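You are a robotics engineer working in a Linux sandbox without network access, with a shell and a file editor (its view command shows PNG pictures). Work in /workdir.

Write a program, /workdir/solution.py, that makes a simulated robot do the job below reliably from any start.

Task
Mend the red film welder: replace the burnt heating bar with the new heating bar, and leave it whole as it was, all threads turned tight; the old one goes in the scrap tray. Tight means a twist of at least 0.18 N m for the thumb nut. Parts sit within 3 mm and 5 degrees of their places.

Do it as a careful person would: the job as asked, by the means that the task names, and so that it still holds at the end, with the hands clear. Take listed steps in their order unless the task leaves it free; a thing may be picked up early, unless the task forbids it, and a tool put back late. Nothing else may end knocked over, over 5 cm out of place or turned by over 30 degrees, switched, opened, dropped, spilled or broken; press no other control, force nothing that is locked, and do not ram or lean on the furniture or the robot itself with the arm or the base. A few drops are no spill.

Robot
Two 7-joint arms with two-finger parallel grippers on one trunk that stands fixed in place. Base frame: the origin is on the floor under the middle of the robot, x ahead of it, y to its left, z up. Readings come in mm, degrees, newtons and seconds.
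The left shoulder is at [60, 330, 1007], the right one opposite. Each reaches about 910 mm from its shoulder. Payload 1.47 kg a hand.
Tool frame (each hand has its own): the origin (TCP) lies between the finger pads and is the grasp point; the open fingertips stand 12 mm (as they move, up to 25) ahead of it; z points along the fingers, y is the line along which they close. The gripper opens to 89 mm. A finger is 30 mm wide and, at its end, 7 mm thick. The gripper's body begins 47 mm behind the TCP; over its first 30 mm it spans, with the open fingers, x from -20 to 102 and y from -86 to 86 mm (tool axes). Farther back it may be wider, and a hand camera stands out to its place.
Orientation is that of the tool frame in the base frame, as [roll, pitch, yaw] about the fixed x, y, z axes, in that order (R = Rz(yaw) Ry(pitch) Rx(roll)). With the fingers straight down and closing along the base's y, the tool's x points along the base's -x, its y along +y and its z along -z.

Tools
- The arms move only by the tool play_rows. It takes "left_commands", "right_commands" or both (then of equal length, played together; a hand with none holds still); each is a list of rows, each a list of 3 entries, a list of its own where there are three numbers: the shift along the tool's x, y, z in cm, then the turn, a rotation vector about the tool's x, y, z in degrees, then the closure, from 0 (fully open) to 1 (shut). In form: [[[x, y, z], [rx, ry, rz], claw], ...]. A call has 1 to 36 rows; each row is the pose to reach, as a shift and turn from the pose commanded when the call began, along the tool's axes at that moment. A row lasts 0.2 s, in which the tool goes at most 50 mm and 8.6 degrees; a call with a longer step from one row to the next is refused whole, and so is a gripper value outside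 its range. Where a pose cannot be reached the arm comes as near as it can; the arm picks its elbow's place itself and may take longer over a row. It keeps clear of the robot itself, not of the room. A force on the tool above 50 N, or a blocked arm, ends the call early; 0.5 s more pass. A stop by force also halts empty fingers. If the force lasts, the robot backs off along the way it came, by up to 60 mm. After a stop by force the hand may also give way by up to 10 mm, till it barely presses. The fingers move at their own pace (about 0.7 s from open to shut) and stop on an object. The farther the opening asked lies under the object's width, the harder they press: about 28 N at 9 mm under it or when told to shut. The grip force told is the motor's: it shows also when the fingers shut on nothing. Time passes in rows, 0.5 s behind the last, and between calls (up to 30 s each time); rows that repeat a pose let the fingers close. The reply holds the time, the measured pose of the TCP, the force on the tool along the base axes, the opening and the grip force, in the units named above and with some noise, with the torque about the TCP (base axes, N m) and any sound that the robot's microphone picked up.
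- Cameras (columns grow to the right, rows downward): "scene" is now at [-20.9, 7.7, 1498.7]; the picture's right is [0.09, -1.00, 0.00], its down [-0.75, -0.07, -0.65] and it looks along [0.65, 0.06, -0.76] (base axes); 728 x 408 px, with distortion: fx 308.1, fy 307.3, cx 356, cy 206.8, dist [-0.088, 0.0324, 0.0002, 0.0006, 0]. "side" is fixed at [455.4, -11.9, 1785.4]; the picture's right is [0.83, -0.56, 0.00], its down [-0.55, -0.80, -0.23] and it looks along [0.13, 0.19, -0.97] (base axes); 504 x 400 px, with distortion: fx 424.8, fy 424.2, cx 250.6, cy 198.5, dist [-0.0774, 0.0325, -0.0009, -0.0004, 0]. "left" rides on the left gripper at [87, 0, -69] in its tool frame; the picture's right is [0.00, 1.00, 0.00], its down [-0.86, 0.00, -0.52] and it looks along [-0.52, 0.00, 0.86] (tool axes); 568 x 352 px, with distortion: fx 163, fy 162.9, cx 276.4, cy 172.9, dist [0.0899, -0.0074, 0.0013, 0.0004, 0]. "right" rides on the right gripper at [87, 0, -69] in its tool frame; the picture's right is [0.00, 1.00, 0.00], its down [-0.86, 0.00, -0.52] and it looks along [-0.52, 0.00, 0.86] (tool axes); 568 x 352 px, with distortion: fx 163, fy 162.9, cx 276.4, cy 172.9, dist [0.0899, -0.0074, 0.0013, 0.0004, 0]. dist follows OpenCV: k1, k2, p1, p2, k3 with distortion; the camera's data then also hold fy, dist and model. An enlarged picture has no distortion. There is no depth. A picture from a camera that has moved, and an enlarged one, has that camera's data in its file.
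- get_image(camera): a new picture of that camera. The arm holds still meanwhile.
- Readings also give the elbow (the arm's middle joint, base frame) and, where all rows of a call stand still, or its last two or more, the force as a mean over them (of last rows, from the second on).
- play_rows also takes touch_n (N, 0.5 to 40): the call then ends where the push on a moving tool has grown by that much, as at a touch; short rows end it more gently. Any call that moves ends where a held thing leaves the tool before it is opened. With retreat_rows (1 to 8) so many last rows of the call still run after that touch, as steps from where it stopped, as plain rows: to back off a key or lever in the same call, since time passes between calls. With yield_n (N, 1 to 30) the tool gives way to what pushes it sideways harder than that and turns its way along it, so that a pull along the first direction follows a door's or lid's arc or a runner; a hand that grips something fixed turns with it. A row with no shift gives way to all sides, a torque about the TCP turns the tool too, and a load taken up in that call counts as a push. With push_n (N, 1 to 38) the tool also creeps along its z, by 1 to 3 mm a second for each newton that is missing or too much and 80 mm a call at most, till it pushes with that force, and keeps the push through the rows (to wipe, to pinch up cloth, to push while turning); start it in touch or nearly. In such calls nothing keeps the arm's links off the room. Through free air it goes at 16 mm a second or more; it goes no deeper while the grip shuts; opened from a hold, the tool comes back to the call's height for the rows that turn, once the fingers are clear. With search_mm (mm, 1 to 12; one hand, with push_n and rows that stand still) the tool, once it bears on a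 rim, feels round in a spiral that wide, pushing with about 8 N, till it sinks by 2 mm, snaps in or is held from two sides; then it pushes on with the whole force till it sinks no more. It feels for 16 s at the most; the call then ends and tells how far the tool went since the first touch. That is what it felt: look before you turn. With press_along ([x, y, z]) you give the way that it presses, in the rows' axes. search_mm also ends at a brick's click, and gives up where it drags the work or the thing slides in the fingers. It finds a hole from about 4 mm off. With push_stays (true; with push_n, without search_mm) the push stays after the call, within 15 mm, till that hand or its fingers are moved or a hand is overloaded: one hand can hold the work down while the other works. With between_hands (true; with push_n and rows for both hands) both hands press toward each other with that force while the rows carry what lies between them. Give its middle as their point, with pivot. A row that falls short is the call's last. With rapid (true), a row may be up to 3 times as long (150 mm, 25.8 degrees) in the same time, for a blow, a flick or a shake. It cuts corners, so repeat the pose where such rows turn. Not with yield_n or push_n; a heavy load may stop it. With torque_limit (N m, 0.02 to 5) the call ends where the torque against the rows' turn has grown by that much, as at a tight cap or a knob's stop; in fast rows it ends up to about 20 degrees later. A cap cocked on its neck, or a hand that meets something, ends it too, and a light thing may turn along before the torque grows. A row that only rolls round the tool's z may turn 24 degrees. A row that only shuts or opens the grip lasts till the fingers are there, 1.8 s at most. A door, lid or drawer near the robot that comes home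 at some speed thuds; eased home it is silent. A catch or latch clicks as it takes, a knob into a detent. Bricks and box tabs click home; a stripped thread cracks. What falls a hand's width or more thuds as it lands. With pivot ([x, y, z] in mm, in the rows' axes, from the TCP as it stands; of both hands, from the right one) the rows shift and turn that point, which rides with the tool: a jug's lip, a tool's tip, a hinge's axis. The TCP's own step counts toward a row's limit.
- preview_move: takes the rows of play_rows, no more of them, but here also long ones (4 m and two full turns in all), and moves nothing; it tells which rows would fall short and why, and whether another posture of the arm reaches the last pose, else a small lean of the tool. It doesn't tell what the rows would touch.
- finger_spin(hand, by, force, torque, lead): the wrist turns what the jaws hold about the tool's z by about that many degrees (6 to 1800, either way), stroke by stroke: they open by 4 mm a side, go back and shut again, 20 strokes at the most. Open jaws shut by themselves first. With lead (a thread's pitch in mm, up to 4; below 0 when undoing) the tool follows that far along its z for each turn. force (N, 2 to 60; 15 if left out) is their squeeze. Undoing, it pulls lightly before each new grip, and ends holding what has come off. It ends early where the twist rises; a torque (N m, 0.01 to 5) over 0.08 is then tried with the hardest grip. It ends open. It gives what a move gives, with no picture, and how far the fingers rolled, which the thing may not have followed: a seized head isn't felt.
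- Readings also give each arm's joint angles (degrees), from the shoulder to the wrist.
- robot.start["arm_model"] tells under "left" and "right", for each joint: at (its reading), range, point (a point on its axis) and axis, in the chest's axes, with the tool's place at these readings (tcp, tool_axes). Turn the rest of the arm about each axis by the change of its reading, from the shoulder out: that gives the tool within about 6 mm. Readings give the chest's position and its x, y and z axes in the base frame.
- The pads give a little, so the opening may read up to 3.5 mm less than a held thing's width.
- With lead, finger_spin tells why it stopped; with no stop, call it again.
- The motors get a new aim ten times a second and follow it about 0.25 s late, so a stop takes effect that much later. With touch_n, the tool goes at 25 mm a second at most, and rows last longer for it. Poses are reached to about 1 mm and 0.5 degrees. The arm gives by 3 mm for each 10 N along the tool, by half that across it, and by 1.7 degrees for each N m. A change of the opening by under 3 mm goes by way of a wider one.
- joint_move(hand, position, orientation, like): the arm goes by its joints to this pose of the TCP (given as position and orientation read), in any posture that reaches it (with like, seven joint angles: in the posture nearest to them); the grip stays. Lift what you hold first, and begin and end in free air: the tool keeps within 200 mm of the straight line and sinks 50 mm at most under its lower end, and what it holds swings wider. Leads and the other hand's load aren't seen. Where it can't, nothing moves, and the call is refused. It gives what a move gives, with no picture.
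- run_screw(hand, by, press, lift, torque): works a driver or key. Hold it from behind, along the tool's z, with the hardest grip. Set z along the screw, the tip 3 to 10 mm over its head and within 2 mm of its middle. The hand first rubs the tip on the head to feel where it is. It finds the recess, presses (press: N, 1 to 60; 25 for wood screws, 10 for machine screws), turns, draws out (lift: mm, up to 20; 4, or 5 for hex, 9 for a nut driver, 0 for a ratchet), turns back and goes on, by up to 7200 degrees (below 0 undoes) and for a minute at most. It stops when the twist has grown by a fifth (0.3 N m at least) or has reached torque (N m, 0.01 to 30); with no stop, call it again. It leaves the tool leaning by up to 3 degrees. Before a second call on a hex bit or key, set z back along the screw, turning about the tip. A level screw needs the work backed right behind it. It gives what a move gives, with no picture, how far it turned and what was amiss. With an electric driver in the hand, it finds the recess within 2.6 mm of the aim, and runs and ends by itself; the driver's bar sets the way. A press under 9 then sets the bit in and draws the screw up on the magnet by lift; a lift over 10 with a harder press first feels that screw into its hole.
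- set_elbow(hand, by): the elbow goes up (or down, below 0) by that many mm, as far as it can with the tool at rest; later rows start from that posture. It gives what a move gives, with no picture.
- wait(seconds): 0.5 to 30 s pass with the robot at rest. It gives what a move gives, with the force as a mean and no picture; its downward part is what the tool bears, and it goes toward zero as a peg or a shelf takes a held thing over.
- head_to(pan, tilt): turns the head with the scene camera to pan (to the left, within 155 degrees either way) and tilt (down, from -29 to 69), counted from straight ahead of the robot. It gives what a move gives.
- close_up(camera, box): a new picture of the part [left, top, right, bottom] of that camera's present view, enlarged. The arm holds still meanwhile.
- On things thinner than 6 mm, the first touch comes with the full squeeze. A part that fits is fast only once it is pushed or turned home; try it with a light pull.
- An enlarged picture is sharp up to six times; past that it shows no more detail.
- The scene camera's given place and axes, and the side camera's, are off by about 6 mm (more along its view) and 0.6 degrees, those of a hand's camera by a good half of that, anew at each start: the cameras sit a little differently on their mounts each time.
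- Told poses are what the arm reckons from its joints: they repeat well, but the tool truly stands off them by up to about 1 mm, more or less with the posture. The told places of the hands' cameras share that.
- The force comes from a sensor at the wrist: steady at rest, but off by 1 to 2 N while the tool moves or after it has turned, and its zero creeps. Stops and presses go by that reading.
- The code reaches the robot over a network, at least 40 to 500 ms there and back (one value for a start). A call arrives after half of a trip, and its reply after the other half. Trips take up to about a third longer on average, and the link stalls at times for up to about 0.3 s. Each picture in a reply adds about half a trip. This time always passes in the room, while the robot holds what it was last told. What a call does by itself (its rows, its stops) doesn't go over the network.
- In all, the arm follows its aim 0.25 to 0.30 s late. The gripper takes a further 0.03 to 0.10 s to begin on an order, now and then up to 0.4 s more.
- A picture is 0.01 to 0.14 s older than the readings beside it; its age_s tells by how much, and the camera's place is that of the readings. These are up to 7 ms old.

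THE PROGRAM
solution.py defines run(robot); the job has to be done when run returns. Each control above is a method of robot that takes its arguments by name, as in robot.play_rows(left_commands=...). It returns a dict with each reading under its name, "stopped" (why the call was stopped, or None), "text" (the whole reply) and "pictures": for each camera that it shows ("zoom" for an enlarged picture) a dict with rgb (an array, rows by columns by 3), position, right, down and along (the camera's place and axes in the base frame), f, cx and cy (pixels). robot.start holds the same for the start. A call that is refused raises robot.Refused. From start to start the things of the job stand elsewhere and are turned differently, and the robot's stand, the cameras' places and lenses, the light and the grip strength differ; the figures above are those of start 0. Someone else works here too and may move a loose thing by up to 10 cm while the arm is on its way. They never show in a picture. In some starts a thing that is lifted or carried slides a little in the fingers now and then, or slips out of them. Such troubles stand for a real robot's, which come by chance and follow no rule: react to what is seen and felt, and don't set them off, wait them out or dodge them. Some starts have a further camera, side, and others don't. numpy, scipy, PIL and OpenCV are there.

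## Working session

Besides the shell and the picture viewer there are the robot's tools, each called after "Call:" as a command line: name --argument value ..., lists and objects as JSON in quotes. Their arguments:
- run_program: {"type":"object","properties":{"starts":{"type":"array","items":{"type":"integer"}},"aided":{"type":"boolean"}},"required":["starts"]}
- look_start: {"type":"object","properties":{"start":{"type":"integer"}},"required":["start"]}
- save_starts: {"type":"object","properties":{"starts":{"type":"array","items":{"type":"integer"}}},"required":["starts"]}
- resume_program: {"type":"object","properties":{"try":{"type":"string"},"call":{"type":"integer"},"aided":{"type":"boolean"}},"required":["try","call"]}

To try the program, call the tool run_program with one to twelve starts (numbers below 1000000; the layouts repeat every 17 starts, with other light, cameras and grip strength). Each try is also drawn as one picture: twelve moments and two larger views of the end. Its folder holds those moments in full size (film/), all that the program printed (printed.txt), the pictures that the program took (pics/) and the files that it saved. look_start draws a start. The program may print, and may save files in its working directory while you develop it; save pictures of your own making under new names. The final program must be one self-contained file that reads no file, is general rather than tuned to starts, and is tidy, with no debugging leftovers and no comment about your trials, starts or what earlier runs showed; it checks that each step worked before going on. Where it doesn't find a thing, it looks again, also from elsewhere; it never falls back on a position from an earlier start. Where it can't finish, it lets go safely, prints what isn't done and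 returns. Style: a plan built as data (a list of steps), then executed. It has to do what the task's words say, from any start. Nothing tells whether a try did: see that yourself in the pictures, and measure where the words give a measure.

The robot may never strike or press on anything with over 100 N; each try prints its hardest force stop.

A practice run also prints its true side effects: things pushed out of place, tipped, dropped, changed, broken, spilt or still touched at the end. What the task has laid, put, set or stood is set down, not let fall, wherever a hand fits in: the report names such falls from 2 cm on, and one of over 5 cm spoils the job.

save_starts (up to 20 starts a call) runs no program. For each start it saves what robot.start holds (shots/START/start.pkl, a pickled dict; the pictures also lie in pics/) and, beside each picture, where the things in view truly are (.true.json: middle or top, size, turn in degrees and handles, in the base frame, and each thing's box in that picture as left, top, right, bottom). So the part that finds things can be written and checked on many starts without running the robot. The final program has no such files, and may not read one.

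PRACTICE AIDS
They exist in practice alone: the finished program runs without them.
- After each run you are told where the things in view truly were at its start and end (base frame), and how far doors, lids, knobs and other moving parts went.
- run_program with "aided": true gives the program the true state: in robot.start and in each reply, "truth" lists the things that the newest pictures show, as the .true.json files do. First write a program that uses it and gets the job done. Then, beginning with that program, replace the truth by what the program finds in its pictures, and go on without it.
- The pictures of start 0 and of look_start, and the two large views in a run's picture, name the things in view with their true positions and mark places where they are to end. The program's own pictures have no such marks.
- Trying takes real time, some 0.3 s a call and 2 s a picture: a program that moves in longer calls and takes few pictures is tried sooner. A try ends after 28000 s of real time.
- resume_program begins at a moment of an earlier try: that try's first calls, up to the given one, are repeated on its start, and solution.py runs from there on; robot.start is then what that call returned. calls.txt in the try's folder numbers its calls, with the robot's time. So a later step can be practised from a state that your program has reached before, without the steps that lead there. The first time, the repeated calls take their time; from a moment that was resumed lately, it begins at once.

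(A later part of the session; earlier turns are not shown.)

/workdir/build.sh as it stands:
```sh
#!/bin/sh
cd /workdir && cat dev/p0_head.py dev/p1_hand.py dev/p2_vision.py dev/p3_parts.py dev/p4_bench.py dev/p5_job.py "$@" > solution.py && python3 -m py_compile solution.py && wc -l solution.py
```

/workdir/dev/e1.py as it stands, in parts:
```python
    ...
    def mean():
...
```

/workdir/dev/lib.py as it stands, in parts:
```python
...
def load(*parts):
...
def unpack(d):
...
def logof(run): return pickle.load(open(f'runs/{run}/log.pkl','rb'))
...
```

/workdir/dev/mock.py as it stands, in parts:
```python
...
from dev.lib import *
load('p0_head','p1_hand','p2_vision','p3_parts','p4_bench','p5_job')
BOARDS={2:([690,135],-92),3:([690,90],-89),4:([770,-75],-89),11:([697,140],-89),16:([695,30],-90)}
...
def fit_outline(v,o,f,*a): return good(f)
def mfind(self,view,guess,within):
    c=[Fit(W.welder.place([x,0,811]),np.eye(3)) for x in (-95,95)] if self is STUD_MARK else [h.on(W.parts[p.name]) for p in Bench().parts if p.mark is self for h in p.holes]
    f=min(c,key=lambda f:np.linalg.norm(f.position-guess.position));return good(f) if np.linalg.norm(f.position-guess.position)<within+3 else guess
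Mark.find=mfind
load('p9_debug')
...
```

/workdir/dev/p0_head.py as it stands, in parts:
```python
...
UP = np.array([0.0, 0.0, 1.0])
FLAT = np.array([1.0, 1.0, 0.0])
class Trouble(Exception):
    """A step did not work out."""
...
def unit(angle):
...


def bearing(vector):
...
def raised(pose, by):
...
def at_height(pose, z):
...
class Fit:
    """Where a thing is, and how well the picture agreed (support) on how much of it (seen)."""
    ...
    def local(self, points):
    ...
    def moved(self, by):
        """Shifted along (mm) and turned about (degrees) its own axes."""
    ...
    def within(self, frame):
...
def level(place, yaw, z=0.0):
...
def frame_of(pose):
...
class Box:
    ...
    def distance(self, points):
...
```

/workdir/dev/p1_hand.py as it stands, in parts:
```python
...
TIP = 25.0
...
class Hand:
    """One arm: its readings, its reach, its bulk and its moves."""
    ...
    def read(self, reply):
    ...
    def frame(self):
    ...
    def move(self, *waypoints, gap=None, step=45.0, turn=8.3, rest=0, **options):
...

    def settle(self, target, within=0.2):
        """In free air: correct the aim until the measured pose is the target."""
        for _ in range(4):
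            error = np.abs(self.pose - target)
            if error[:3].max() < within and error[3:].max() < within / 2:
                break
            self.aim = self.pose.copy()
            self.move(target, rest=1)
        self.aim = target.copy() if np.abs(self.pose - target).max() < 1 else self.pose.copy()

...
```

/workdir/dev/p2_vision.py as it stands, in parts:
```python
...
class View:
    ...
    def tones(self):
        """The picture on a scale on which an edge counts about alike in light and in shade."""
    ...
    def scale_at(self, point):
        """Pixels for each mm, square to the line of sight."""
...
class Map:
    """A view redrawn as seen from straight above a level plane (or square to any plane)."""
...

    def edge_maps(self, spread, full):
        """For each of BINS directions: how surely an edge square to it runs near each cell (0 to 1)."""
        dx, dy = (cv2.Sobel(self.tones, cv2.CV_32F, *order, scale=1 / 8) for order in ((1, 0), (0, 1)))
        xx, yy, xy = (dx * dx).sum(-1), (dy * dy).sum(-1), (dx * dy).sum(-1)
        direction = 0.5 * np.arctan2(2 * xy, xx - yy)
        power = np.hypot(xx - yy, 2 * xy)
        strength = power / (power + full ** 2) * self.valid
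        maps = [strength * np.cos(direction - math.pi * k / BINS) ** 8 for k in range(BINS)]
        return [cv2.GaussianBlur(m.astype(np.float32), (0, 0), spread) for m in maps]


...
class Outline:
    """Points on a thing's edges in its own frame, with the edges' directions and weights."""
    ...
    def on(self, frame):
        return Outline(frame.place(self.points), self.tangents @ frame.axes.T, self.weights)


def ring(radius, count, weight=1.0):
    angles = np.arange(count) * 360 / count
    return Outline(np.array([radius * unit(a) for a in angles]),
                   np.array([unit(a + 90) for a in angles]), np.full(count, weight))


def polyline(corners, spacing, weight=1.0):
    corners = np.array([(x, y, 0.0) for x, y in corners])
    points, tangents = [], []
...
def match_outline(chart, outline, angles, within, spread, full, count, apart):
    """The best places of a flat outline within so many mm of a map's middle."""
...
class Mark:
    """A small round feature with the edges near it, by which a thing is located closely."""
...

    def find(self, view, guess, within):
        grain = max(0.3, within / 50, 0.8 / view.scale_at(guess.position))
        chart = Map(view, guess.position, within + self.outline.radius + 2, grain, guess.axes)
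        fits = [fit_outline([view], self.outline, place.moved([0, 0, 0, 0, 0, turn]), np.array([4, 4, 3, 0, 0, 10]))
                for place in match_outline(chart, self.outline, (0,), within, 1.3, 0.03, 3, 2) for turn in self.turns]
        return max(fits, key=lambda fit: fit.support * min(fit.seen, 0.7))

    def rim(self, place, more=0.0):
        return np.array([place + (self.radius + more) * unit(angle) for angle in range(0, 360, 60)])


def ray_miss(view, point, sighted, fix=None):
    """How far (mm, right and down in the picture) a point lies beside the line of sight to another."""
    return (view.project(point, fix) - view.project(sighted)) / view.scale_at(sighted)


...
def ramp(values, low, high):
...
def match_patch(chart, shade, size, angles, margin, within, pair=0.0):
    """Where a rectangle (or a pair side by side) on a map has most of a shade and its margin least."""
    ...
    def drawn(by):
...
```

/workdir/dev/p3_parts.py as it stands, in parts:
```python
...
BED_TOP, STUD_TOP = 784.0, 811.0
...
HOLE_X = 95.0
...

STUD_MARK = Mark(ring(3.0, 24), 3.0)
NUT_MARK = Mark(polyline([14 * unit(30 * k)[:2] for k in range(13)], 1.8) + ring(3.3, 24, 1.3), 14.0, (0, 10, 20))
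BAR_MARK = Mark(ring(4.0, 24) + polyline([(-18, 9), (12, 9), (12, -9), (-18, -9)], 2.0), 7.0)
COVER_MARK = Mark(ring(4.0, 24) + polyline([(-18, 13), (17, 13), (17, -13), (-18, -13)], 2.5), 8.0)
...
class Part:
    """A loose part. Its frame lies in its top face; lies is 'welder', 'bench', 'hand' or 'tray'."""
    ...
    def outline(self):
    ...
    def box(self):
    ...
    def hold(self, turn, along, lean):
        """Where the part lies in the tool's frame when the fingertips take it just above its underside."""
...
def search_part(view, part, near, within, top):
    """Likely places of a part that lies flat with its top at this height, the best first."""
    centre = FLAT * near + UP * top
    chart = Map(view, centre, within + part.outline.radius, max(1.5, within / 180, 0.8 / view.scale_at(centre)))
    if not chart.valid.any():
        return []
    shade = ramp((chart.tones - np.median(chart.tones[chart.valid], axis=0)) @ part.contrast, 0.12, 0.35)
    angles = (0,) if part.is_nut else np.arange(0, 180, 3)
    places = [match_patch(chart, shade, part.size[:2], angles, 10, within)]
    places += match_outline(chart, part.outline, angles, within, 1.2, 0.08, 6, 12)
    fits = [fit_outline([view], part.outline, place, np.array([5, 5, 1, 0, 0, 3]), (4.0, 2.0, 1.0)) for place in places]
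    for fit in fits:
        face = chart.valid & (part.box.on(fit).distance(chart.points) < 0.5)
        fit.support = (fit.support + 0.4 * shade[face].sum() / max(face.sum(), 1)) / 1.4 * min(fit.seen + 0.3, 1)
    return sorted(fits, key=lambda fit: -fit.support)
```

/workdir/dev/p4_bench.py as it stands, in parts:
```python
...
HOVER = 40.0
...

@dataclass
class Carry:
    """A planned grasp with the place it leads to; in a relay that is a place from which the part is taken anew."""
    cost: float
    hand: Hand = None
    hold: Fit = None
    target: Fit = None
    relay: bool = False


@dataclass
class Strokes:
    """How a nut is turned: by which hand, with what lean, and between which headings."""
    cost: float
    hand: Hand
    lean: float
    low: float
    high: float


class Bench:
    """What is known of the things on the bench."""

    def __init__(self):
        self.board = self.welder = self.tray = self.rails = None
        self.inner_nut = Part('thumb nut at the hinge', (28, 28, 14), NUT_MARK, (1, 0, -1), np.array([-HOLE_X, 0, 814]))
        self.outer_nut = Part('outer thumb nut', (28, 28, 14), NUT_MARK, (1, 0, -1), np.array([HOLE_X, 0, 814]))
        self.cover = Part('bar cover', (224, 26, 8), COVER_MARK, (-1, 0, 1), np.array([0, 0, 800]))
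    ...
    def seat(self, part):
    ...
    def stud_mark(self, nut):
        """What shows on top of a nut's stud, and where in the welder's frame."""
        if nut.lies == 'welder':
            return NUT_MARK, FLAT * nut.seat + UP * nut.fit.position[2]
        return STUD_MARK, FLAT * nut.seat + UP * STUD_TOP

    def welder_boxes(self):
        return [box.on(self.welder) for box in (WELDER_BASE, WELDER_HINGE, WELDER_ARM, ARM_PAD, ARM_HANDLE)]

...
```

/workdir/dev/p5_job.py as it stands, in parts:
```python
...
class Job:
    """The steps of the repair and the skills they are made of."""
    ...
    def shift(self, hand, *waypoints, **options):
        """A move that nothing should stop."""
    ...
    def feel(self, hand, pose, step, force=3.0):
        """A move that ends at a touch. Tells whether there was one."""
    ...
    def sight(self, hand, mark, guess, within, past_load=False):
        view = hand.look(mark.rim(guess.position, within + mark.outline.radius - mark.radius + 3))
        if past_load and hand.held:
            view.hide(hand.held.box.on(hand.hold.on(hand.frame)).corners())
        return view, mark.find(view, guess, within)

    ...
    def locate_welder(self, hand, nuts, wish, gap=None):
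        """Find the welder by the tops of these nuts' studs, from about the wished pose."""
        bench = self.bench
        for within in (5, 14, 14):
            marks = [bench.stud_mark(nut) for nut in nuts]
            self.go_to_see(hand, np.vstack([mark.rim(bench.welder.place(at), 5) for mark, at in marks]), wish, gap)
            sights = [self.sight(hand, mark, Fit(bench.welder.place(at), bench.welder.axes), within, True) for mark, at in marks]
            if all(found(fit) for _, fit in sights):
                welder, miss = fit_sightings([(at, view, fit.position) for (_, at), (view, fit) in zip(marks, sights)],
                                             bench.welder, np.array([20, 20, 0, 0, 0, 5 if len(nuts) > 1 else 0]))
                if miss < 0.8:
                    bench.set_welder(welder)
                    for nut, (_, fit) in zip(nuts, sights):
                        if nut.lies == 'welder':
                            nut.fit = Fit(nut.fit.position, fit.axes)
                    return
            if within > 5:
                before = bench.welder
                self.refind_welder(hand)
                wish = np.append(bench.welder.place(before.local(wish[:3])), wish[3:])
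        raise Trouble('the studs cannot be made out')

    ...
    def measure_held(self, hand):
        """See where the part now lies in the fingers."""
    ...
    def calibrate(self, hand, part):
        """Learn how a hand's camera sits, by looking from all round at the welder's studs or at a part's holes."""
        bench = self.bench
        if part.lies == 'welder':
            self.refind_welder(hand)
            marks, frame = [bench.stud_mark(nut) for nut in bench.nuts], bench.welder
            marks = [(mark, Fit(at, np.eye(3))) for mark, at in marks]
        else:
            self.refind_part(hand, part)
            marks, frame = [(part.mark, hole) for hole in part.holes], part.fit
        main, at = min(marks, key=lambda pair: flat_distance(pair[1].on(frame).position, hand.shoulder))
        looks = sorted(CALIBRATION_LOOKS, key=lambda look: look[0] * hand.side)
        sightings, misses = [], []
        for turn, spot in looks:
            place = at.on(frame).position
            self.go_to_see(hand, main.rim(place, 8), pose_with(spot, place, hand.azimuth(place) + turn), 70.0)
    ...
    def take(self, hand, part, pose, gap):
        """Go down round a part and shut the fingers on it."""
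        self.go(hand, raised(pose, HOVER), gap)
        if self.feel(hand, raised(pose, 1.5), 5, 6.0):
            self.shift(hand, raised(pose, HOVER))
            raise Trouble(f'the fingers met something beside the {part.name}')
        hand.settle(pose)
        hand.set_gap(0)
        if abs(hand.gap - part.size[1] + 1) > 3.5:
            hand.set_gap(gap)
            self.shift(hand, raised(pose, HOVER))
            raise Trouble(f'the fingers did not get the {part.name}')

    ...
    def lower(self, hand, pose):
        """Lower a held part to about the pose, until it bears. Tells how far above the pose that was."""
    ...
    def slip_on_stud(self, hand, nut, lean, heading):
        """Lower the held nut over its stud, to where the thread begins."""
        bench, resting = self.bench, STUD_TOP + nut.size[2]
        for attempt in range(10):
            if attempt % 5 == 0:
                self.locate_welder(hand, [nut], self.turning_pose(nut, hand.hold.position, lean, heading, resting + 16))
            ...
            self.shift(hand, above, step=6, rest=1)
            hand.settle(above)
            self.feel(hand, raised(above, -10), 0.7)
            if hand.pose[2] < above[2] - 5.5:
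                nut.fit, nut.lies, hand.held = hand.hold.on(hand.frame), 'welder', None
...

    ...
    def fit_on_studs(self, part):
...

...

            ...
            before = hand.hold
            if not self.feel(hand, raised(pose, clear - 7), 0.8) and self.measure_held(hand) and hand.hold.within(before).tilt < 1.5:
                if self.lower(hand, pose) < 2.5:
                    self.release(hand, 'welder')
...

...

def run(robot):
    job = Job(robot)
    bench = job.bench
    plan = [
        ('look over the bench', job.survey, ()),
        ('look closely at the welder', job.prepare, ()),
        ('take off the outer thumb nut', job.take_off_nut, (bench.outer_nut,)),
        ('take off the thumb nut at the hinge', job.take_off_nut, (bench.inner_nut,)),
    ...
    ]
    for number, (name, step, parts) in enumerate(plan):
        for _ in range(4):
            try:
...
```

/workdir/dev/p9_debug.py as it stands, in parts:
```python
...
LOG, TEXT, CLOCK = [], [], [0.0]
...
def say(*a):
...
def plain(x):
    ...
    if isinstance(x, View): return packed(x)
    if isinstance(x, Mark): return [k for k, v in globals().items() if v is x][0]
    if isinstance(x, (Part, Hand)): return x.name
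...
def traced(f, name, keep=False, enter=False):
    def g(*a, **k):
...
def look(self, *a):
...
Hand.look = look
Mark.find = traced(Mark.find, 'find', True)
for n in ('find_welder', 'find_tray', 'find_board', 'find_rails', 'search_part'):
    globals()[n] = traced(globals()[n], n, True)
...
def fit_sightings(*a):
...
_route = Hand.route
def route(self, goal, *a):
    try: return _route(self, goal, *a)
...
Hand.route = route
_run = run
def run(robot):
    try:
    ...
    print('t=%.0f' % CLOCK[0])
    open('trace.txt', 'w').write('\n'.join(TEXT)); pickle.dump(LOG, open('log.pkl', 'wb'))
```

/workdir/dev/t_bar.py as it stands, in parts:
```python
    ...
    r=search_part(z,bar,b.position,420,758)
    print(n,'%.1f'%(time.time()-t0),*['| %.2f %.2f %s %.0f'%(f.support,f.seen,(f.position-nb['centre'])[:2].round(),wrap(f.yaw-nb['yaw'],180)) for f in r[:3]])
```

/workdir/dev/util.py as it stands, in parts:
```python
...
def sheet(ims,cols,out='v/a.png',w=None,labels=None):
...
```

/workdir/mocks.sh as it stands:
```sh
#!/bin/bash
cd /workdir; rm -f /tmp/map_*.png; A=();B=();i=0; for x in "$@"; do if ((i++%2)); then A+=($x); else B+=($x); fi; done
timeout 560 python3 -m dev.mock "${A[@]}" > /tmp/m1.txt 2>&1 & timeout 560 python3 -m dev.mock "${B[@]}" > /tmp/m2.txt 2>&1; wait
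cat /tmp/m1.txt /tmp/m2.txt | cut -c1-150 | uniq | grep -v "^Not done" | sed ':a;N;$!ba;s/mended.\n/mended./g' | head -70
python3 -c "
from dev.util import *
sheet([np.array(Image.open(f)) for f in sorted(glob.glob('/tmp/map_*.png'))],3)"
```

View /workdir/v/a.png

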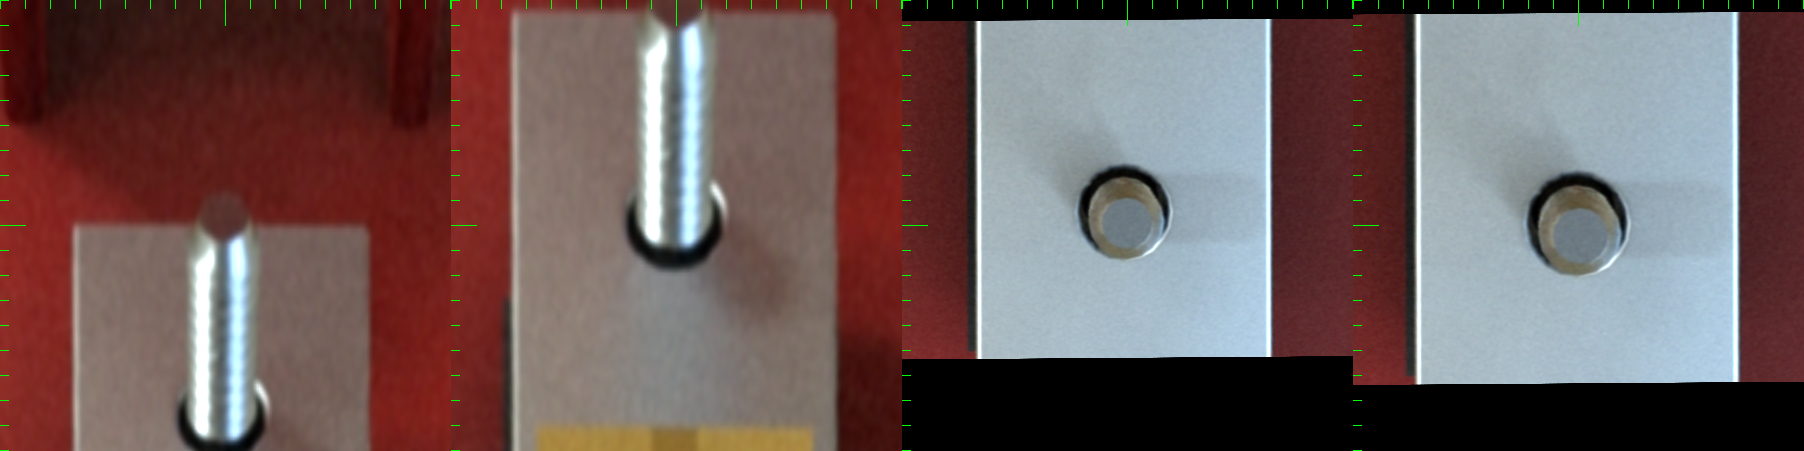

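```bash
cd /workdir; python3 - <<'E'
p=open('dev/p2_vision.py').read()
p=p.replace('''        return Outline(frame.place(self.points), self.tangents @ frame.axes.T, self.weights)
''','''        return Outline(frame.place(self.points), self.tangents @ frame.axes.T, self.weights)

    def only(self, chosen):
        return Outline(self.points[chosen], self.tangents[chosen], self.weights[chosen])

    def flattened(self, eye):
        """As it looks from the eye, drawn on its plane z = 0."""
        here, ahead = (eye + (points - eye) * eye[2] / (eye[2] - points[:, 2:])
                       for points in (self.points, self.points + self.tangents))
        return Outline(here, ahead - here, self.weights)
''')
i=p.index('    def find(self, view, guess, within):');j=p.index('    def rim(self')
p=p[:i]+'''    def edges(self, eye):
        """The edges that show from the eye."""
        return self.outline

    def find(self, view, guess, within):
        grain, eye = max(0.3, within / 50, 0.8 / view.scale_at(guess.position)), guess.local(view.position)
        edges = self.edges(eye)
        flat = edges.flattened(eye)
        chart = Map(view, guess.position, within + flat.radius + 2, grain, guess.axes)
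        fits = [fit_outline([view], edges, place.moved([0, 0, 0, 0, 0, turn]), np.array([4, 4, 3, 0, 0, 10]))
                for place in match_outline(chart, flat, (0,), within, 1.3, 0.03, 3, 2) for turn in self.turns]
        return max(fits, key=lambda fit: fit.support * min(fit.seen, 0.7))

'''+p[j:]
p=p.replace('''def ray_miss(''','''@dataclass
class Stud(Mark):
    """The top of a bare stud. The outline is that of what it stands in, so many mm lower."""
    height: float = 0.0

    def own_edges(self, eye):
        toward, slope = unit(bearing(eye)), math.hypot(*eye[:2]) / eye[2]
        aside, rim = np.cross(UP, toward), ring(self.radius, 24)
        sides = np.array([side * self.radius * aside - UP * depth for side in (-1, 1)
                          for depth in np.linspace(2, self.height - 1, min(12, int(self.height * slope)))]).reshape(-1, 3)
        return (ring(self.radius - 1, 20) + rim.on(level((0, 0), 0, -1.2)).only(rim.points @ toward > 3 * (slope - 1.5))
                + rim.on(level((0, 0), 0, -self.height)).only(rim.points @ toward > 0)
                + Outline(sides, np.tile(UP, (len(sides), 1)), np.ones(len(sides))))

    def edges(self, eye):
        ground = self.outline.on(level((0, 0), 0, -self.height))
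        seen, foot = ground.flattened(eye).points, eye * -self.height / (eye[2] + self.height) * -FLAT
        share = np.clip(seen @ foot / (foot @ foot + 1e-9), 0, 1)
        return self.own_edges(eye) + ground.only(np.linalg.norm(seen - share[:, None] * foot, axis=1) > self.radius + 0.3)

    def find(self, view, guess, within):
        rough = super().find(view, guess, within)
        fit = fit_outline([view], self.own_edges(guess.local(view.position)), rough, np.array([0.6, 0.6, 0, 0, 0, 0]), (0.8, 0.5, 0.4))
        return Fit(fit.position, fit.axes, rough.support, rough.seen)


def ray_miss(''')
p=p.replace("eye * -self.height / (eye[2] + self.height) * -FLAT","FLAT * eye * self.height / (eye[2] + self.height)")
open('dev/p2_vision.py','w').write(p)

p=open('dev/p3_parts.py').read()
p=p.replace("STUD_MARK = Mark(ring(3.0, 24), 3.0)\n","BED_END = ring(3.0, 4, 0.01)\n").replace("ring(4.0, 24)","ring(3.8, 24)")
p=p.replace('''    shade = ramp((chart.tones - np.median(chart.tones[chart.valid], axis=0)) @ part.contrast, 0.12, 0.35)
''','''    shade = ramp(chart.standing_out(part.contrast, 70), 0.1, 0.3)
''')
open('dev/p3_parts.py','w').write(p)
p=open('dev/p2_vision.py').read()
p=p.replace('''    def edge_maps(self''','''    def standing_out(self, colour, size):
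        """How much more of a colour (a mix of the tones) each cell has than is usual within so many mm."""
        tone = self.tones @ np.array(colour, np.float32)
        tone = np.where(self.valid, tone - np.median(tone[self.valid]), 0)
        usual = cv2.medianBlur(np.clip(128 + 100 * tone, 0, 255).astype(np.uint8), int(size / self.grain) | 1)
        return tone - (usual - 128.0) / 100

    def edge_maps(self''')
open('dev/p2_vision.py','w').write(p)

p=open('dev/p4_bench.py').read()
i=p.index("        if nut.lies == 'welder':\n            return NUT_MARK");j=p.index("    def welder_boxes")
p=p[:i]+'''        outward = bearing(nut.seat)
        if nut.lies == 'welder':
            return NUT_MARK, level(nut.seat, outward, nut.fit.position[2])
        under = [part for part in self.parts if part.lies == 'welder' and not part.is_nut]
        ground, top = (under[0].mark.outline, under[0].seat[2]) if under else (BED_END, BED_TOP)
        return Stud(ground, 3.0, height=STUD_TOP - top), level(nut.seat, outward, STUD_TOP)

'''+p[j:]
open('dev/p4_bench.py','w').write(p)
p=open('dev/p5_job.py').read()
p=p.replace("mark.rim(bench.welder.place(at), 5)","mark.rim(at.on(bench.welder).position, 5)").replace("Fit(bench.welder.place(at), bench.welder.axes), within, True)","at.on(bench.welder), within, True)").replace("fit_sightings([(at, view, fit.position) for (_, at)","fit_sightings([(at.position, view, fit.position) for (_, at)")
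p=p.replace("            marks = [(mark, Fit(at, np.eye(3))) for mark, at in marks]\n","")
p=p.replace("view = hand.look(mark.rim(guess.position, within + mark.outline.radius - mark.radius + 3))","""edges = guess.place(mark.edges(guess.local(hand.eye.on(hand.frame).position)).points)
        view = hand.look(np.vstack([edges + (within + 2) * unit(angle) for angle in range(0, 360, 90)]))""")
open('dev/p5_job.py','w').write(p)
p=open('dev/p9_debug.py').read()
p=p.replace("    if isinstance(x, Mark): return","    if isinstance(x, Stud): return x.height\n    if isinstance(x, Mark): return").replace("Mark.find = traced(Mark.find, 'find', True)\n","""_mark_find = Mark.find
Stud.find = traced(Stud.find, 'find', True)
_traced_find = traced(_mark_find, 'find', True)
Mark.find = lambda self, *a: (_mark_find if isinstance(self, Stud) else _traced_find)(self, *a)
""")
open('dev/p9_debug.py','w').write(p)
p=open('dev/mock.py').read()
p=p.replace("if self is STUD_MARK","if isinstance(self,Stud)").replace("Mark.find=mfind","Mark.find=mfind;Stud.find=mfind")
open('dev/mock.py','w').write(p)
E
./py <<'E'
from dev.lib import *
load('p0_head','p1_hand','p2_vision','p3_parts')
L=logof('013_start0');ims=[];S=Stud(COVER_MARK.outline,3.0,height=11)
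for k in range(22,50):
    if k>=len(L) or L[k][0]!='find':continue
    v=unpack(L[k][2][1]);g=Fit(*L[k][2][2][1:3])
    if g.position[1]>0:g=g.moved([0,0,0,0,0,180])
    f=S.find(v,g,L[k][2][3]);d=f.position-v.position;print(k,v.position+d*(811-v.position[2])/d[2],'%.2f %.2f'%(f.support,f.seen))
    if len(ims)<4:ims.append(drawn(v,S.edges(f.local(v.position)),[f],crop=16,scale=28/v.scale_at(f.position)/2))
L=logof('013_start9');bar=Part('',(214,18,8),BAR_MARK,(0,0,1),0)
for k in (5,6,7):
    a=L[k][2];v=unpack(a[0]);r=search_part(v,bar,*a[2:]);print([(f.position.round(),round(f.support,2)) for f in r[:3]])
sheet(ims,4)
E
python3 -m dev.t_bar
```

```text
22 [614.41 130.07 811.  ] 0.72 1.00
23 [614.93 -60.27 811.  ] 0.90 0.89
24 [614.41 130.07 811.  ] 0.74 1.00
25 [614.92 -60.28 811.  ] 0.90 1.00
27 [614.39 130.22 811.  ] 0.77 1.00
28 [614.98 -60.13 811.  ] 0.89 1.00
30 [614.25 130.21 811.  ] 0.75 1.00
31 [614.79 -60.28 811.  ] 0.91 0.87
32 [614.28 130.29 811.  ] 0.81 1.00
33 [614.76 -60.39 811.  ] 0.88 1.00
35 [614.28 130.35 811.  ] 0.72 1.00
36 [614.86 -60.22 811.  ] 0.91 1.00
38 [614.26 130.39 811.  ] 0.74 1.00
39 [614.79 -60.17 811.  ] 0.89 0.87
40 [614.41 130.51 811.  ] 0.71 1.00
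41 [614.79 -60.17 811.  ] 0.91 1.00
43 [614.51 130.4  811.  ] 0.78 1.00
44 [615.  -60.1 811. ] 0.90 1.00
46 [614.43 130.34 811.  ] 0.75 1.00
47 [614.88 -60.18 811.  ] 0.93 0.87
48 [614.43 130.24 811.  ] 0.77 1.00
49 [614.89 -60.27 811.  ] 0.90 1.00
[(array([ 398., -599.,  758.]), np.float64(0.38)), (array([ 395., -617.,  758.]), np.float64(0.34)), (array([ 405., -592.,  758.]), np.float64(0.34))]
[(array([ 401., -625.,  759.]), np.float64(0.44)), (array([ 401., -625.,  759.]), np.float64(0.43)), (array([ 400., -598.,  758.]), np.float64(0.4))]
[(array([ 401., -625.,  759.]), np.float64(0.43)), (array([ 401., -625.,  759.]), np.float64(0.43)), (array([ 393., -606.,  758.]), np.float64(0.38))]
008_start0/ 5.2 | 0.93 0.90 [16. 13.] 1 | 0.93 0.90 [16. 13.] 1 | 0.82 0.89 [15. 29.] 1
008_start10 5.1 | 0.84 1.00 [ 3. -2.] 1 | 0.82 1.00 [ 3. -2.] 1 | 0.75 1.00 [  2. -17.] 1
008_start11 5.0 | 0.84 1.00 [-1.  6.] 1 | 0.78 1.00 [-1. -6.] 1 | 0.77 1.00 [-1. 20.] 1
008_start2/ 4.9 | 0.90 1.00 [-5. -0.] 1 | 0.90 1.00 [-5. -0.] 1 | 0.78 1.00 [ -6. -15.] 1
008_start4/ 4.6 | 0.87 0.82 [-11.   1.] -1 | 0.87 0.82 [-11.   1.] -1 | 0.81 0.88 [-12.  16.] -1
008_start9/ 5.1 | 0.46 1.00 [-17.   7.] 1 | 0.45 1.00 [-7. 18.] 1 | 0.35 1.00 [-15.  -4.] -7
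0 4.1 | 0.58 0.90 [15. 14.] -1 | 0.58 0.90 [15. 14.] -1 | 0.39 1.00 [  1. -17.] -10
3 5.0 | 0.41 0.54 [  12. -101.] 6 | 0.31 1.00 [ -1. 117.] 87 | 0.31 1.00 [20. 13.] 71
6 5.0 | 0.52 1.00 [-8. -4.] 1 | 0.52 1.00 [-8. -4.] 1 | 0.32 1.00 [-30.  -3.] 1
9 3.7 | 0.53 0.76 [362. 498.] -46 | 0.52 0.82 [360. 499.] -46 | 0.46 0.97 [346. 499.] -46
12 3.9 | 0.39 1.00 [ 13. -24.] 83 | 0.28 1.00 [ 10. -34.] 74 | 0.28 1.00 [-60. -44.] -89
15 4.1 | 0.54 0.66 [-8. 57.] 0 | 0.38 1.00 [-64.  64.] 87 | 0.36 1.00 [-72.  64.] 87
18 3.5 | 0.44 1.00 [ 17. -21.] 68 | 0.38 1.00 [-48. -42.] -84 | 0.37 1.00 [-50. -30.] -81
21 4.9 | 0.41 1.00 [-16. -41.] -88 | 0.40 0.95 [ 6. 43.] -2 | 0.37 1.00 [12. -7.] 67
24 4.6 | 0.36 1.00 [ 3. 76.] 87 | 0.33 1.00 [-6. 19.] 5 | 0.29 1.00 [ 6. 66.] 81
27 3.0 | 0.59 1.00 [ 4. -7.] 0 | 0.58 1.00 [ 1. -7.] -2 | 0.58 1.00 [2. 1.] -2
30 2.5 | 0.44 1.00 [1. 0.] -0 | 0.43 1.00 [-26. -17.] 0 | 0.40 1.00 [-26.  -2.] 0
33 3.9 | 0.44 1.00 [-24.  -8.] 82 | 0.39 0.49 [116.  54.] 39 | 0.38 1.00 [-12. -10.] 82
```

```bash
cd /workdir; ./py <<'E'
from dev.lib import *
load('p0_head','p1_hand','p2_vision','p3_parts')
L=logof('013_start9');bar=Part('',(214,18,8),BAR_MARK,(0,0,1),0);ims=[]
a=L[7][2];v=unpack(a[0]);r=search_part(v,bar,*a[2:])
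ims.append(drawn(v,bar.outline,r[:1],crop=130,scale=2))
c=Map(v,np.array([400,-620,758.]),130,0.5);ims.append(c.rgb);s=ramp(c.standing_out((0,0,1),70),0.1,0.3);ims.append(np.dstack([s*255]*3))
print(c.rgb[260,230:290:3].round())
sheet(ims,3)
E
```

```text
[[129. 121.  96.]
 [166. 156. 127.]
 [179. 169. 138.]
 [179. 169. 138.]
 [178. 169. 141.]
 [184. 177. 154.]
 [210. 205. 190.]
 [236. 234. 226.]
 [249. 249. 246.]
 [254. 254. 254.]
 [254. 255. 255.]
 [253. 255. 255.]
 [249. 255. 255.]
 [244. 254. 254.]
 [239. 254. 254.]
 [236. 253. 253.]
 [237. 253. 253.]
 [242. 254. 254.]
 [247. 254. 254.]
 [251. 255. 255.]]
```

View /workdir/v/a.png

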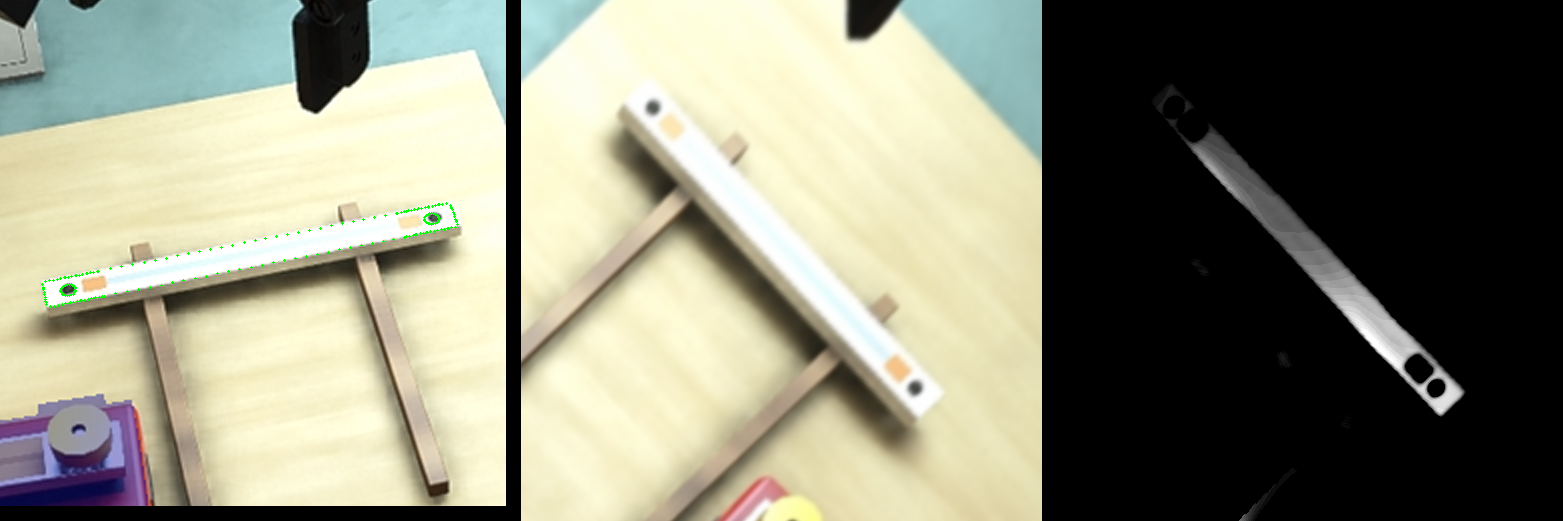

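```bash
cd /workdir; python3 - <<'E'
p=open('dev/p3_parts.py').read()
i=p.index("    shade = ramp(chart.standing_out")
p=p[:i]+'''    shade = ramp(chart.standing_out(part.contrast, 70), 0.06, 0.2)
    spots = ramp(np.abs(chart.standing_out((0, 1, 0), 15)), 0.04, 0.25)
    angles = np.arange(0, 1 if part.is_nut else 180, 2)
    places = [match_patch(chart, shade, part.size[:2], angles, 10, within)]
    if not part.is_nut:
        places.append(match_patch(chart, spots, (5, 5), angles, 3, within, pair=2 * HOLE_X).moved([0, 0, 0, 0, 0, 90]))
    places += match_outline(chart, part.outline, angles[::2], within, 1.2, 0.08, 4, 12)
    fits = [fit_outline([view], part.outline, place, np.array([5, 5, 1, 0, 0, 3]), (4.0, 2.0, 1.0)) for place in places]
    for fit in fits:
        face = chart.mean(shade, part.box.on(fit).distance(chart.points) < 1.5)
        aparts = [np.linalg.norm(chart.points - hole.on(fit).position, axis=-1) for hole in part.holes]
        holes = min(chart.mean(spots, apart < 3) - chart.mean(spots, np.abs(apart - 6.5) < 1.5) for apart in aparts)
        fit.support = (fit.support + 0.5 * face + 0.7 * ramp(holes, 0, 0.6)) / 2.2 * min(fit.seen + 0.3, 1)
    return sorted(fits, key=lambda fit: -fit.support)
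'''
open('dev/p3_parts.py','w').write(p)
p=open('dev/p2_vision.py').read()
p=p.replace('''    def standing_out(self''','''    def mean(self, values, where):
        where = where & self.valid
        return values[where].sum() / max(where.sum(), 1)

    def standing_out(self''')
open('dev/p2_vision.py','w').write(p)
E
./py <<'E'
from dev.lib import *
load('p0_head','p1_hand','p2_vision','p3_parts')
bar=Part('',(214,18,8),BAR_MARK,(0,0,1),0)
for run in ('013_start9','013_start0','013_start13'):
  L=logof(run)
  for k in (5,6,7):
    a=L[k][2];v=unpack(a[0]);t=time.time();r=search_part(v,bar,*a[2:]);print('%.1f'%(time.time()-t),*[(f.position[:2].round(),'%.2f'%f.support) for f in r[:4]])
E
python3 -m dev.t_bar | head -6
```

```text
3.8 (array([ 401., -625.]), '0.55') (array([ 444., -658.]), '0.50') (array([ 396., -617.]), '0.41') (array([ 392., -607.]), '0.27')
1.0 (array([ 401., -625.]), '0.67') (array([ 395., -618.]), '0.53') (array([ 394., -604.]), '0.37') (array([ 400., -598.]), '0.26')
1.1 (array([ 401., -625.]), '0.67') (array([ 401., -625.]), '0.66') (array([ 393., -621.]), '0.55') (array([ 393., -606.]), '0.27')
4.0 (array([ 707., -164.]), '0.63') (array([ 707., -164.]), '0.63') (array([ 706., -153.]), '0.57') (array([ 706., -179.]), '0.54')
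1.0 (array([ 707., -164.]), '0.63') (array([ 707., -164.]), '0.63') (array([ 706., -153.]), '0.63') (array([ 707., -180.]), '0.49')
1.1 (array([ 707., -164.]), '0.61') (array([ 707., -164.]), '0.61') (array([ 699., -175.]), '0.58') (array([ 706., -149.]), '0.51')
3.9 (array([720., -92.]), '0.84') (array([626., -95.]), '0.50') (array([710., -92.]), '0.48') (array([717., -92.]), '0.42')
1.1 (array([721., -92.]), '0.78') (array([667., -64.]), '0.47') (array([717., -92.]), '0.45') (array([710., -82.]), '0.32')
1.1 (array([721., -92.]), '0.78') (array([717., -92.]), '0.45') (array([ 683., -114.]), '0.37') (array([710., -82.]), '0.27')
008_start0/ 4.2 | 0.63 0.90 [16. 13.] 1 | 0.62 0.90 [16. 13.] 1 | 0.46 0.80 [12. 25.] 3
008_start10 4.7 | 0.89 1.00 [ 4. -2.] 1 | 0.87 1.00 [ 3. -2.] 1 | 0.52 1.00 [-90.  -1.] 52
008_start11 4.8 | 0.85 1.00 [-0.  4.] 1 | 0.81 1.00 [-1.  6.] 1 | 0.54 0.68 [-29. 179.] 15
008_start2/ 5.0 | 0.93 1.00 [-5. -0.] 1 | 0.91 1.00 [-5. -0.] 1 | 0.54 1.00 [-6. 15.] 1
008_start4/ 4.5 | 0.60 0.82 [-11.   1.] -1 | 0.60 0.82 [-11.   1.] -1 | 0.55 0.88 [-12.  16.] -1
008_start9/ 5.1 | 0.66 1.00 [ -7. -12.] -0 | 0.51 0.73 [ -8. 126.] 88 | 0.40 1.00 [-17.   7.] 1
```

```bash
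cd /workdir; python3 - <<'E'
p=open('dev/p3_parts.py').read()
p=p.replace("holes = min(chart.mean(spots, apart < 3) - chart.mean(spots, np.abs(apart - 6.5) < 1.5) for apart in aparts)","holes = np.mean([chart.mean(spots, apart < 3) - chart.mean(spots, np.abs(apart - 6.5) < 1.5) for apart in aparts])")
open('dev/p3_parts.py','w').write(p)
p=open('dev/p5_job.py').read()
p=p.replace('''def run(robot):
    job = Job(robot)
    bench = job.bench
    plan = [''','''def make_plan(job):
    """The steps in their order: (name, action, parts)."""
    bench = job.bench
    return [''').replace('''    ]
    for number, (name''','''    ]


def run(robot):
    job = Job(robot)
    plan = make_plan(job)
    for number, (name''')
open('dev/p5_job.py','w').write(p)
p=open('dev/p9_debug.py').read()
p=p.replace("_run = run\n",'''STATES, RESUME, HOOK = {}, None, None
def enc(x):
    if isinstance(x, Fit): return ('F', x.position.copy(), x.axes.copy())
    if isinstance(x, (Part, Hand)): return ('N', x.name)
    if isinstance(x, dict): return ('D', [(enc(k), enc(v)) for k, v in x.items() if not isinstance(k, str) or k not in ('robot', 'rgb', 'pictures', 'truth', 'mark', 'bench', 'hands')])
    if isinstance(x, list): return [enc(y) for y in x]
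    return x.copy() if isinstance(x, np.ndarray) else x
def dec(x, names):
    if isinstance(x, list): return [dec(y, names) for y in x]
    if isinstance(x, tuple) and x and isinstance(x[0], str):
        return Fit(x[1], x[2]) if x[0] == 'F' else names[x[1]] if x[0] == 'N' else {dec(k, names): dec(v, names) for k, v in x[1]}
    return x
_init, _plan = Job.__init__, make_plan
def init(self, robot):
    if not RESUME: return _init(self, robot)
    self.robot, self.bench, self.hands = robot, Bench(), [Hand.__new__(Hand) for _ in range(2)]
    names = {p.name: p for p in self.bench.parts}; names.update(left=self.hands[0], right=self.hands[1])
    for o, s in zip([self, self.bench] + self.hands + self.bench.parts, RESUME['objects']): vars(o).update(dec(s, names))
    for h in self.hands: h.robot = robot; h.lens['rgb'] = np.zeros((352, 568, 3), np.uint8)
    robot.n = RESUME['call']
Job.__init__ = init
def make_plan(job):
    def saving(i, step):
        def g(*a):
            STATES.setdefault(i, dict(step=i, call=job.robot.n, objects=[enc(vars(o)) for o in [job, job.bench] + job.hands + job.bench.parts]))
            say('STEP', i, 'call', job.robot.n)
            return step(*a)
        return g
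    if HOOK: return [('hook', HOOK, (job,))]
    return [(n, saving(i, s), a) for i, (n, s, a) in enumerate(_plan(job))][RESUME['step'] if RESUME else 0:RESUME.get('stop') if RESUME else None]
_run = run
''').replace("pickle.dump(LOG, open('log.pkl', 'wb'))","pickle.dump(LOG, open('log.pkl', 'wb')); pickle.dump(STATES, open('states.pkl', 'wb'))")
open('dev/p9_debug.py','w').write(p)
open('resume.sh','w').write('''#!/bin/sh
# resume.sh RUN STEP [STOP] [hook file]
cd /workdir; python3 - "$@" <<'X'
import pickle,sys,base64
s=pickle.load(open(f'runs/{sys.argv[1]}/states.pkl','rb'))[int(sys.argv[2])]
if len(sys.argv)>3: s['stop']=int(sys.argv[3])
open('/tmp/resume.py','w').write('import base64\\nRESUME = pickle.loads(base64.b64decode(%r))\\n'%base64.b64encode(pickle.dumps(s)))
print('call',s['call'])
X
./build.sh dev/p9_debug.py /tmp/resume.py $4
''')
E
chmod +x resume.sh; python3 - <<'E'
p=open('/workdir/dev/p1_hand.py').read()
i=p.index("    def settle(");j=p.index("    def route(")
p=p[:i]+'''    def settle(self, target, point=(0, 0, TIP), within=0.45):
        """In free air: correct the aim until a point of the tool stands where it would at the target."""
        for _ in range(4):
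            error = FLAT * (frame_of(target).place(point) - self.frame.place(point))
            if np.linalg.norm(error) < within:
                break
            self.move(self.aim + 0.7 * np.append(error, np.zeros(3)), rest=1)

'''+p[j:]
open('/workdir/dev/p1_hand.py','w').write(p)
E
sed -n 120,140p runs/013_start0/trace.txt | cut -c1-200; head -5 runs/013_start0/calls.txt;  sed -n '106,109p' runs/013_start0/calls.txt
```

```text
  147.0     > set_down [left, ., bench]
  151.0       c57 l n14  [703.6, 92.1, 806.6] [-180.0, 0.1, -14.3] g27.1/28 F [-2.2, -1.0, -0.9] T [0.19, -0.33, 0.02]  
  151.0           truth thumb nut [705.0, 91.0, 786.0] 61.0 0
  151.0       > measure_held [left]
  151.0         > measure [left, outer thumb nut, Fit([703.58  92.11 793.8 ] y-29.3 t0.1 s0.00/0.00), 6, [ 5  5  1  0  0 10]]
  151.0           truth thumb nut [615.0, 128.0, 807.0] -90.0 0
  151.0           truth thumb nut [705.0, 91.0, 786.0] 61.0 0
  151.0           #19 find [., ., Fit([703.58  92.11 793.8 ] y-29.3 t0.1 s0.00/0.00), 6] -> Fit([704.96  92.31 794.69] y-28.1 t0.1 s1.00/0.81) 
  151.0       sightings [Fit([704.05  92.57 793.79] y-28.1 t0.1 s0.00/0.00), 0.00]
  151.0         < measure  -> Fit([704.53  92.44 794.25] y-28.4 t0.1 s0.99/0.80) 
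  151.0       < measure_held  -> True 
  152.8       c59 l n1  [703.2, 91.7, 796.6] [180.0, -0.1, -15.1] g27.1/27 F [-2.0, -1.0, -0.4] T [0.18, -0.34, 0.02]  
  152.8           truth thumb nut [615.0, 128.0, 807.0] -90.0 0
  152.8           truth thumb nut [704.0, 91.0, 776.0] 61.0 1
  152.8       > lower [left, [701.94  91.89 766.35 -15.16   0.     0.  ]]
  154.9         c60 l n6 {'touch_n': 5.0} [702.7, 91.8, 770.4] [180.0, 0.0, -15.1] g27.1/28 F [0.1, 0.1, -0.6] T [-0.02, 0.01, 0.0]  
  154.9           truth thumb nut [615.0, 128.0, 807.0] -90.0 0
  154.9           truth thumb nut [704.0, 91.0, 750.0] 61.0 0
  157.3         c61 l n9 {'touch_n': 3.0} [703.0, 91.7, 767.6] [180.0, 0.0, -15.1] g27.1/27 F [0.0, 0.2, 0.0] T [-0.03, -0.02, 0.0] STOP stopped in row 8 (left hand): the force on the tool changed by 
  157.3           truth thumb nut [615.0, 128.0, 807.0] -90.0 0
  157.3           truth thumb nut [704.0, 91.0, 747.0] 61.0 0
1 0.3 s get_image
2 0.9 s get_image
3 3.9 s play_rows
4 7.3 s play_rows
5 7.6 s get_image
106 284.9 s play_rows
107 286.4 s play_rows
108 291.2 s play_rows
109 291.5 s close_up
```

```bash
cd /workdir; python3 - <<'E'
p=open('dev/p5_job.py').read()
p=p.replace('''        if self.feel(hand, raised(pose, 1.5), 5, 6.0):
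            self.shift(hand, raised(pose, HOVER))
            raise Trouble(f'the fingers met something beside the {part.name}')
        hand.settle(pose)
''','''        if self.feel(hand, pose, 5, 6.0) and hand.pose[2] > pose[2] + 2:
            self.shift(hand, raised(pose, HOVER))
            raise Trouble(f'the fingers met something beside the {part.name}')
        hand.settle(pose, within=0.9)
''')
p=p.replace('''            hand.settle(above)
            self.feel(hand, raised(above, -10), 0.7)
''','''            hand.settle(above)
            self.feel(hand, raised(hand.aim, -10), 0.7)
''')
p=p.replace('''            if not self.feel(hand, raised(pose, clear - 7), 0.8) and self.measure_held(hand) and hand.hold.within(before).tilt < 1.5:
                if self.lower(hand, pose) < 2.5:''','''            if not self.feel(hand, raised(hand.aim, -9.5), 0.8) and self.measure_held(hand) and hand.hold.within(before).tilt < 1.5:
                if self.lower(hand, at_height(hand.aim, pose[2])) < 2.5:''')
open('dev/p5_job.py','w').write(p)
E
./mocks.sh 0 | head -3; ./build.sh dev/p9_debug.py
```

```text
===== 0 The welder is mended.   t=666 cpu 22 relays 3 cal 2 [('l', 0, 215), ('l', 0, 270)]
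1882 solution.py
```

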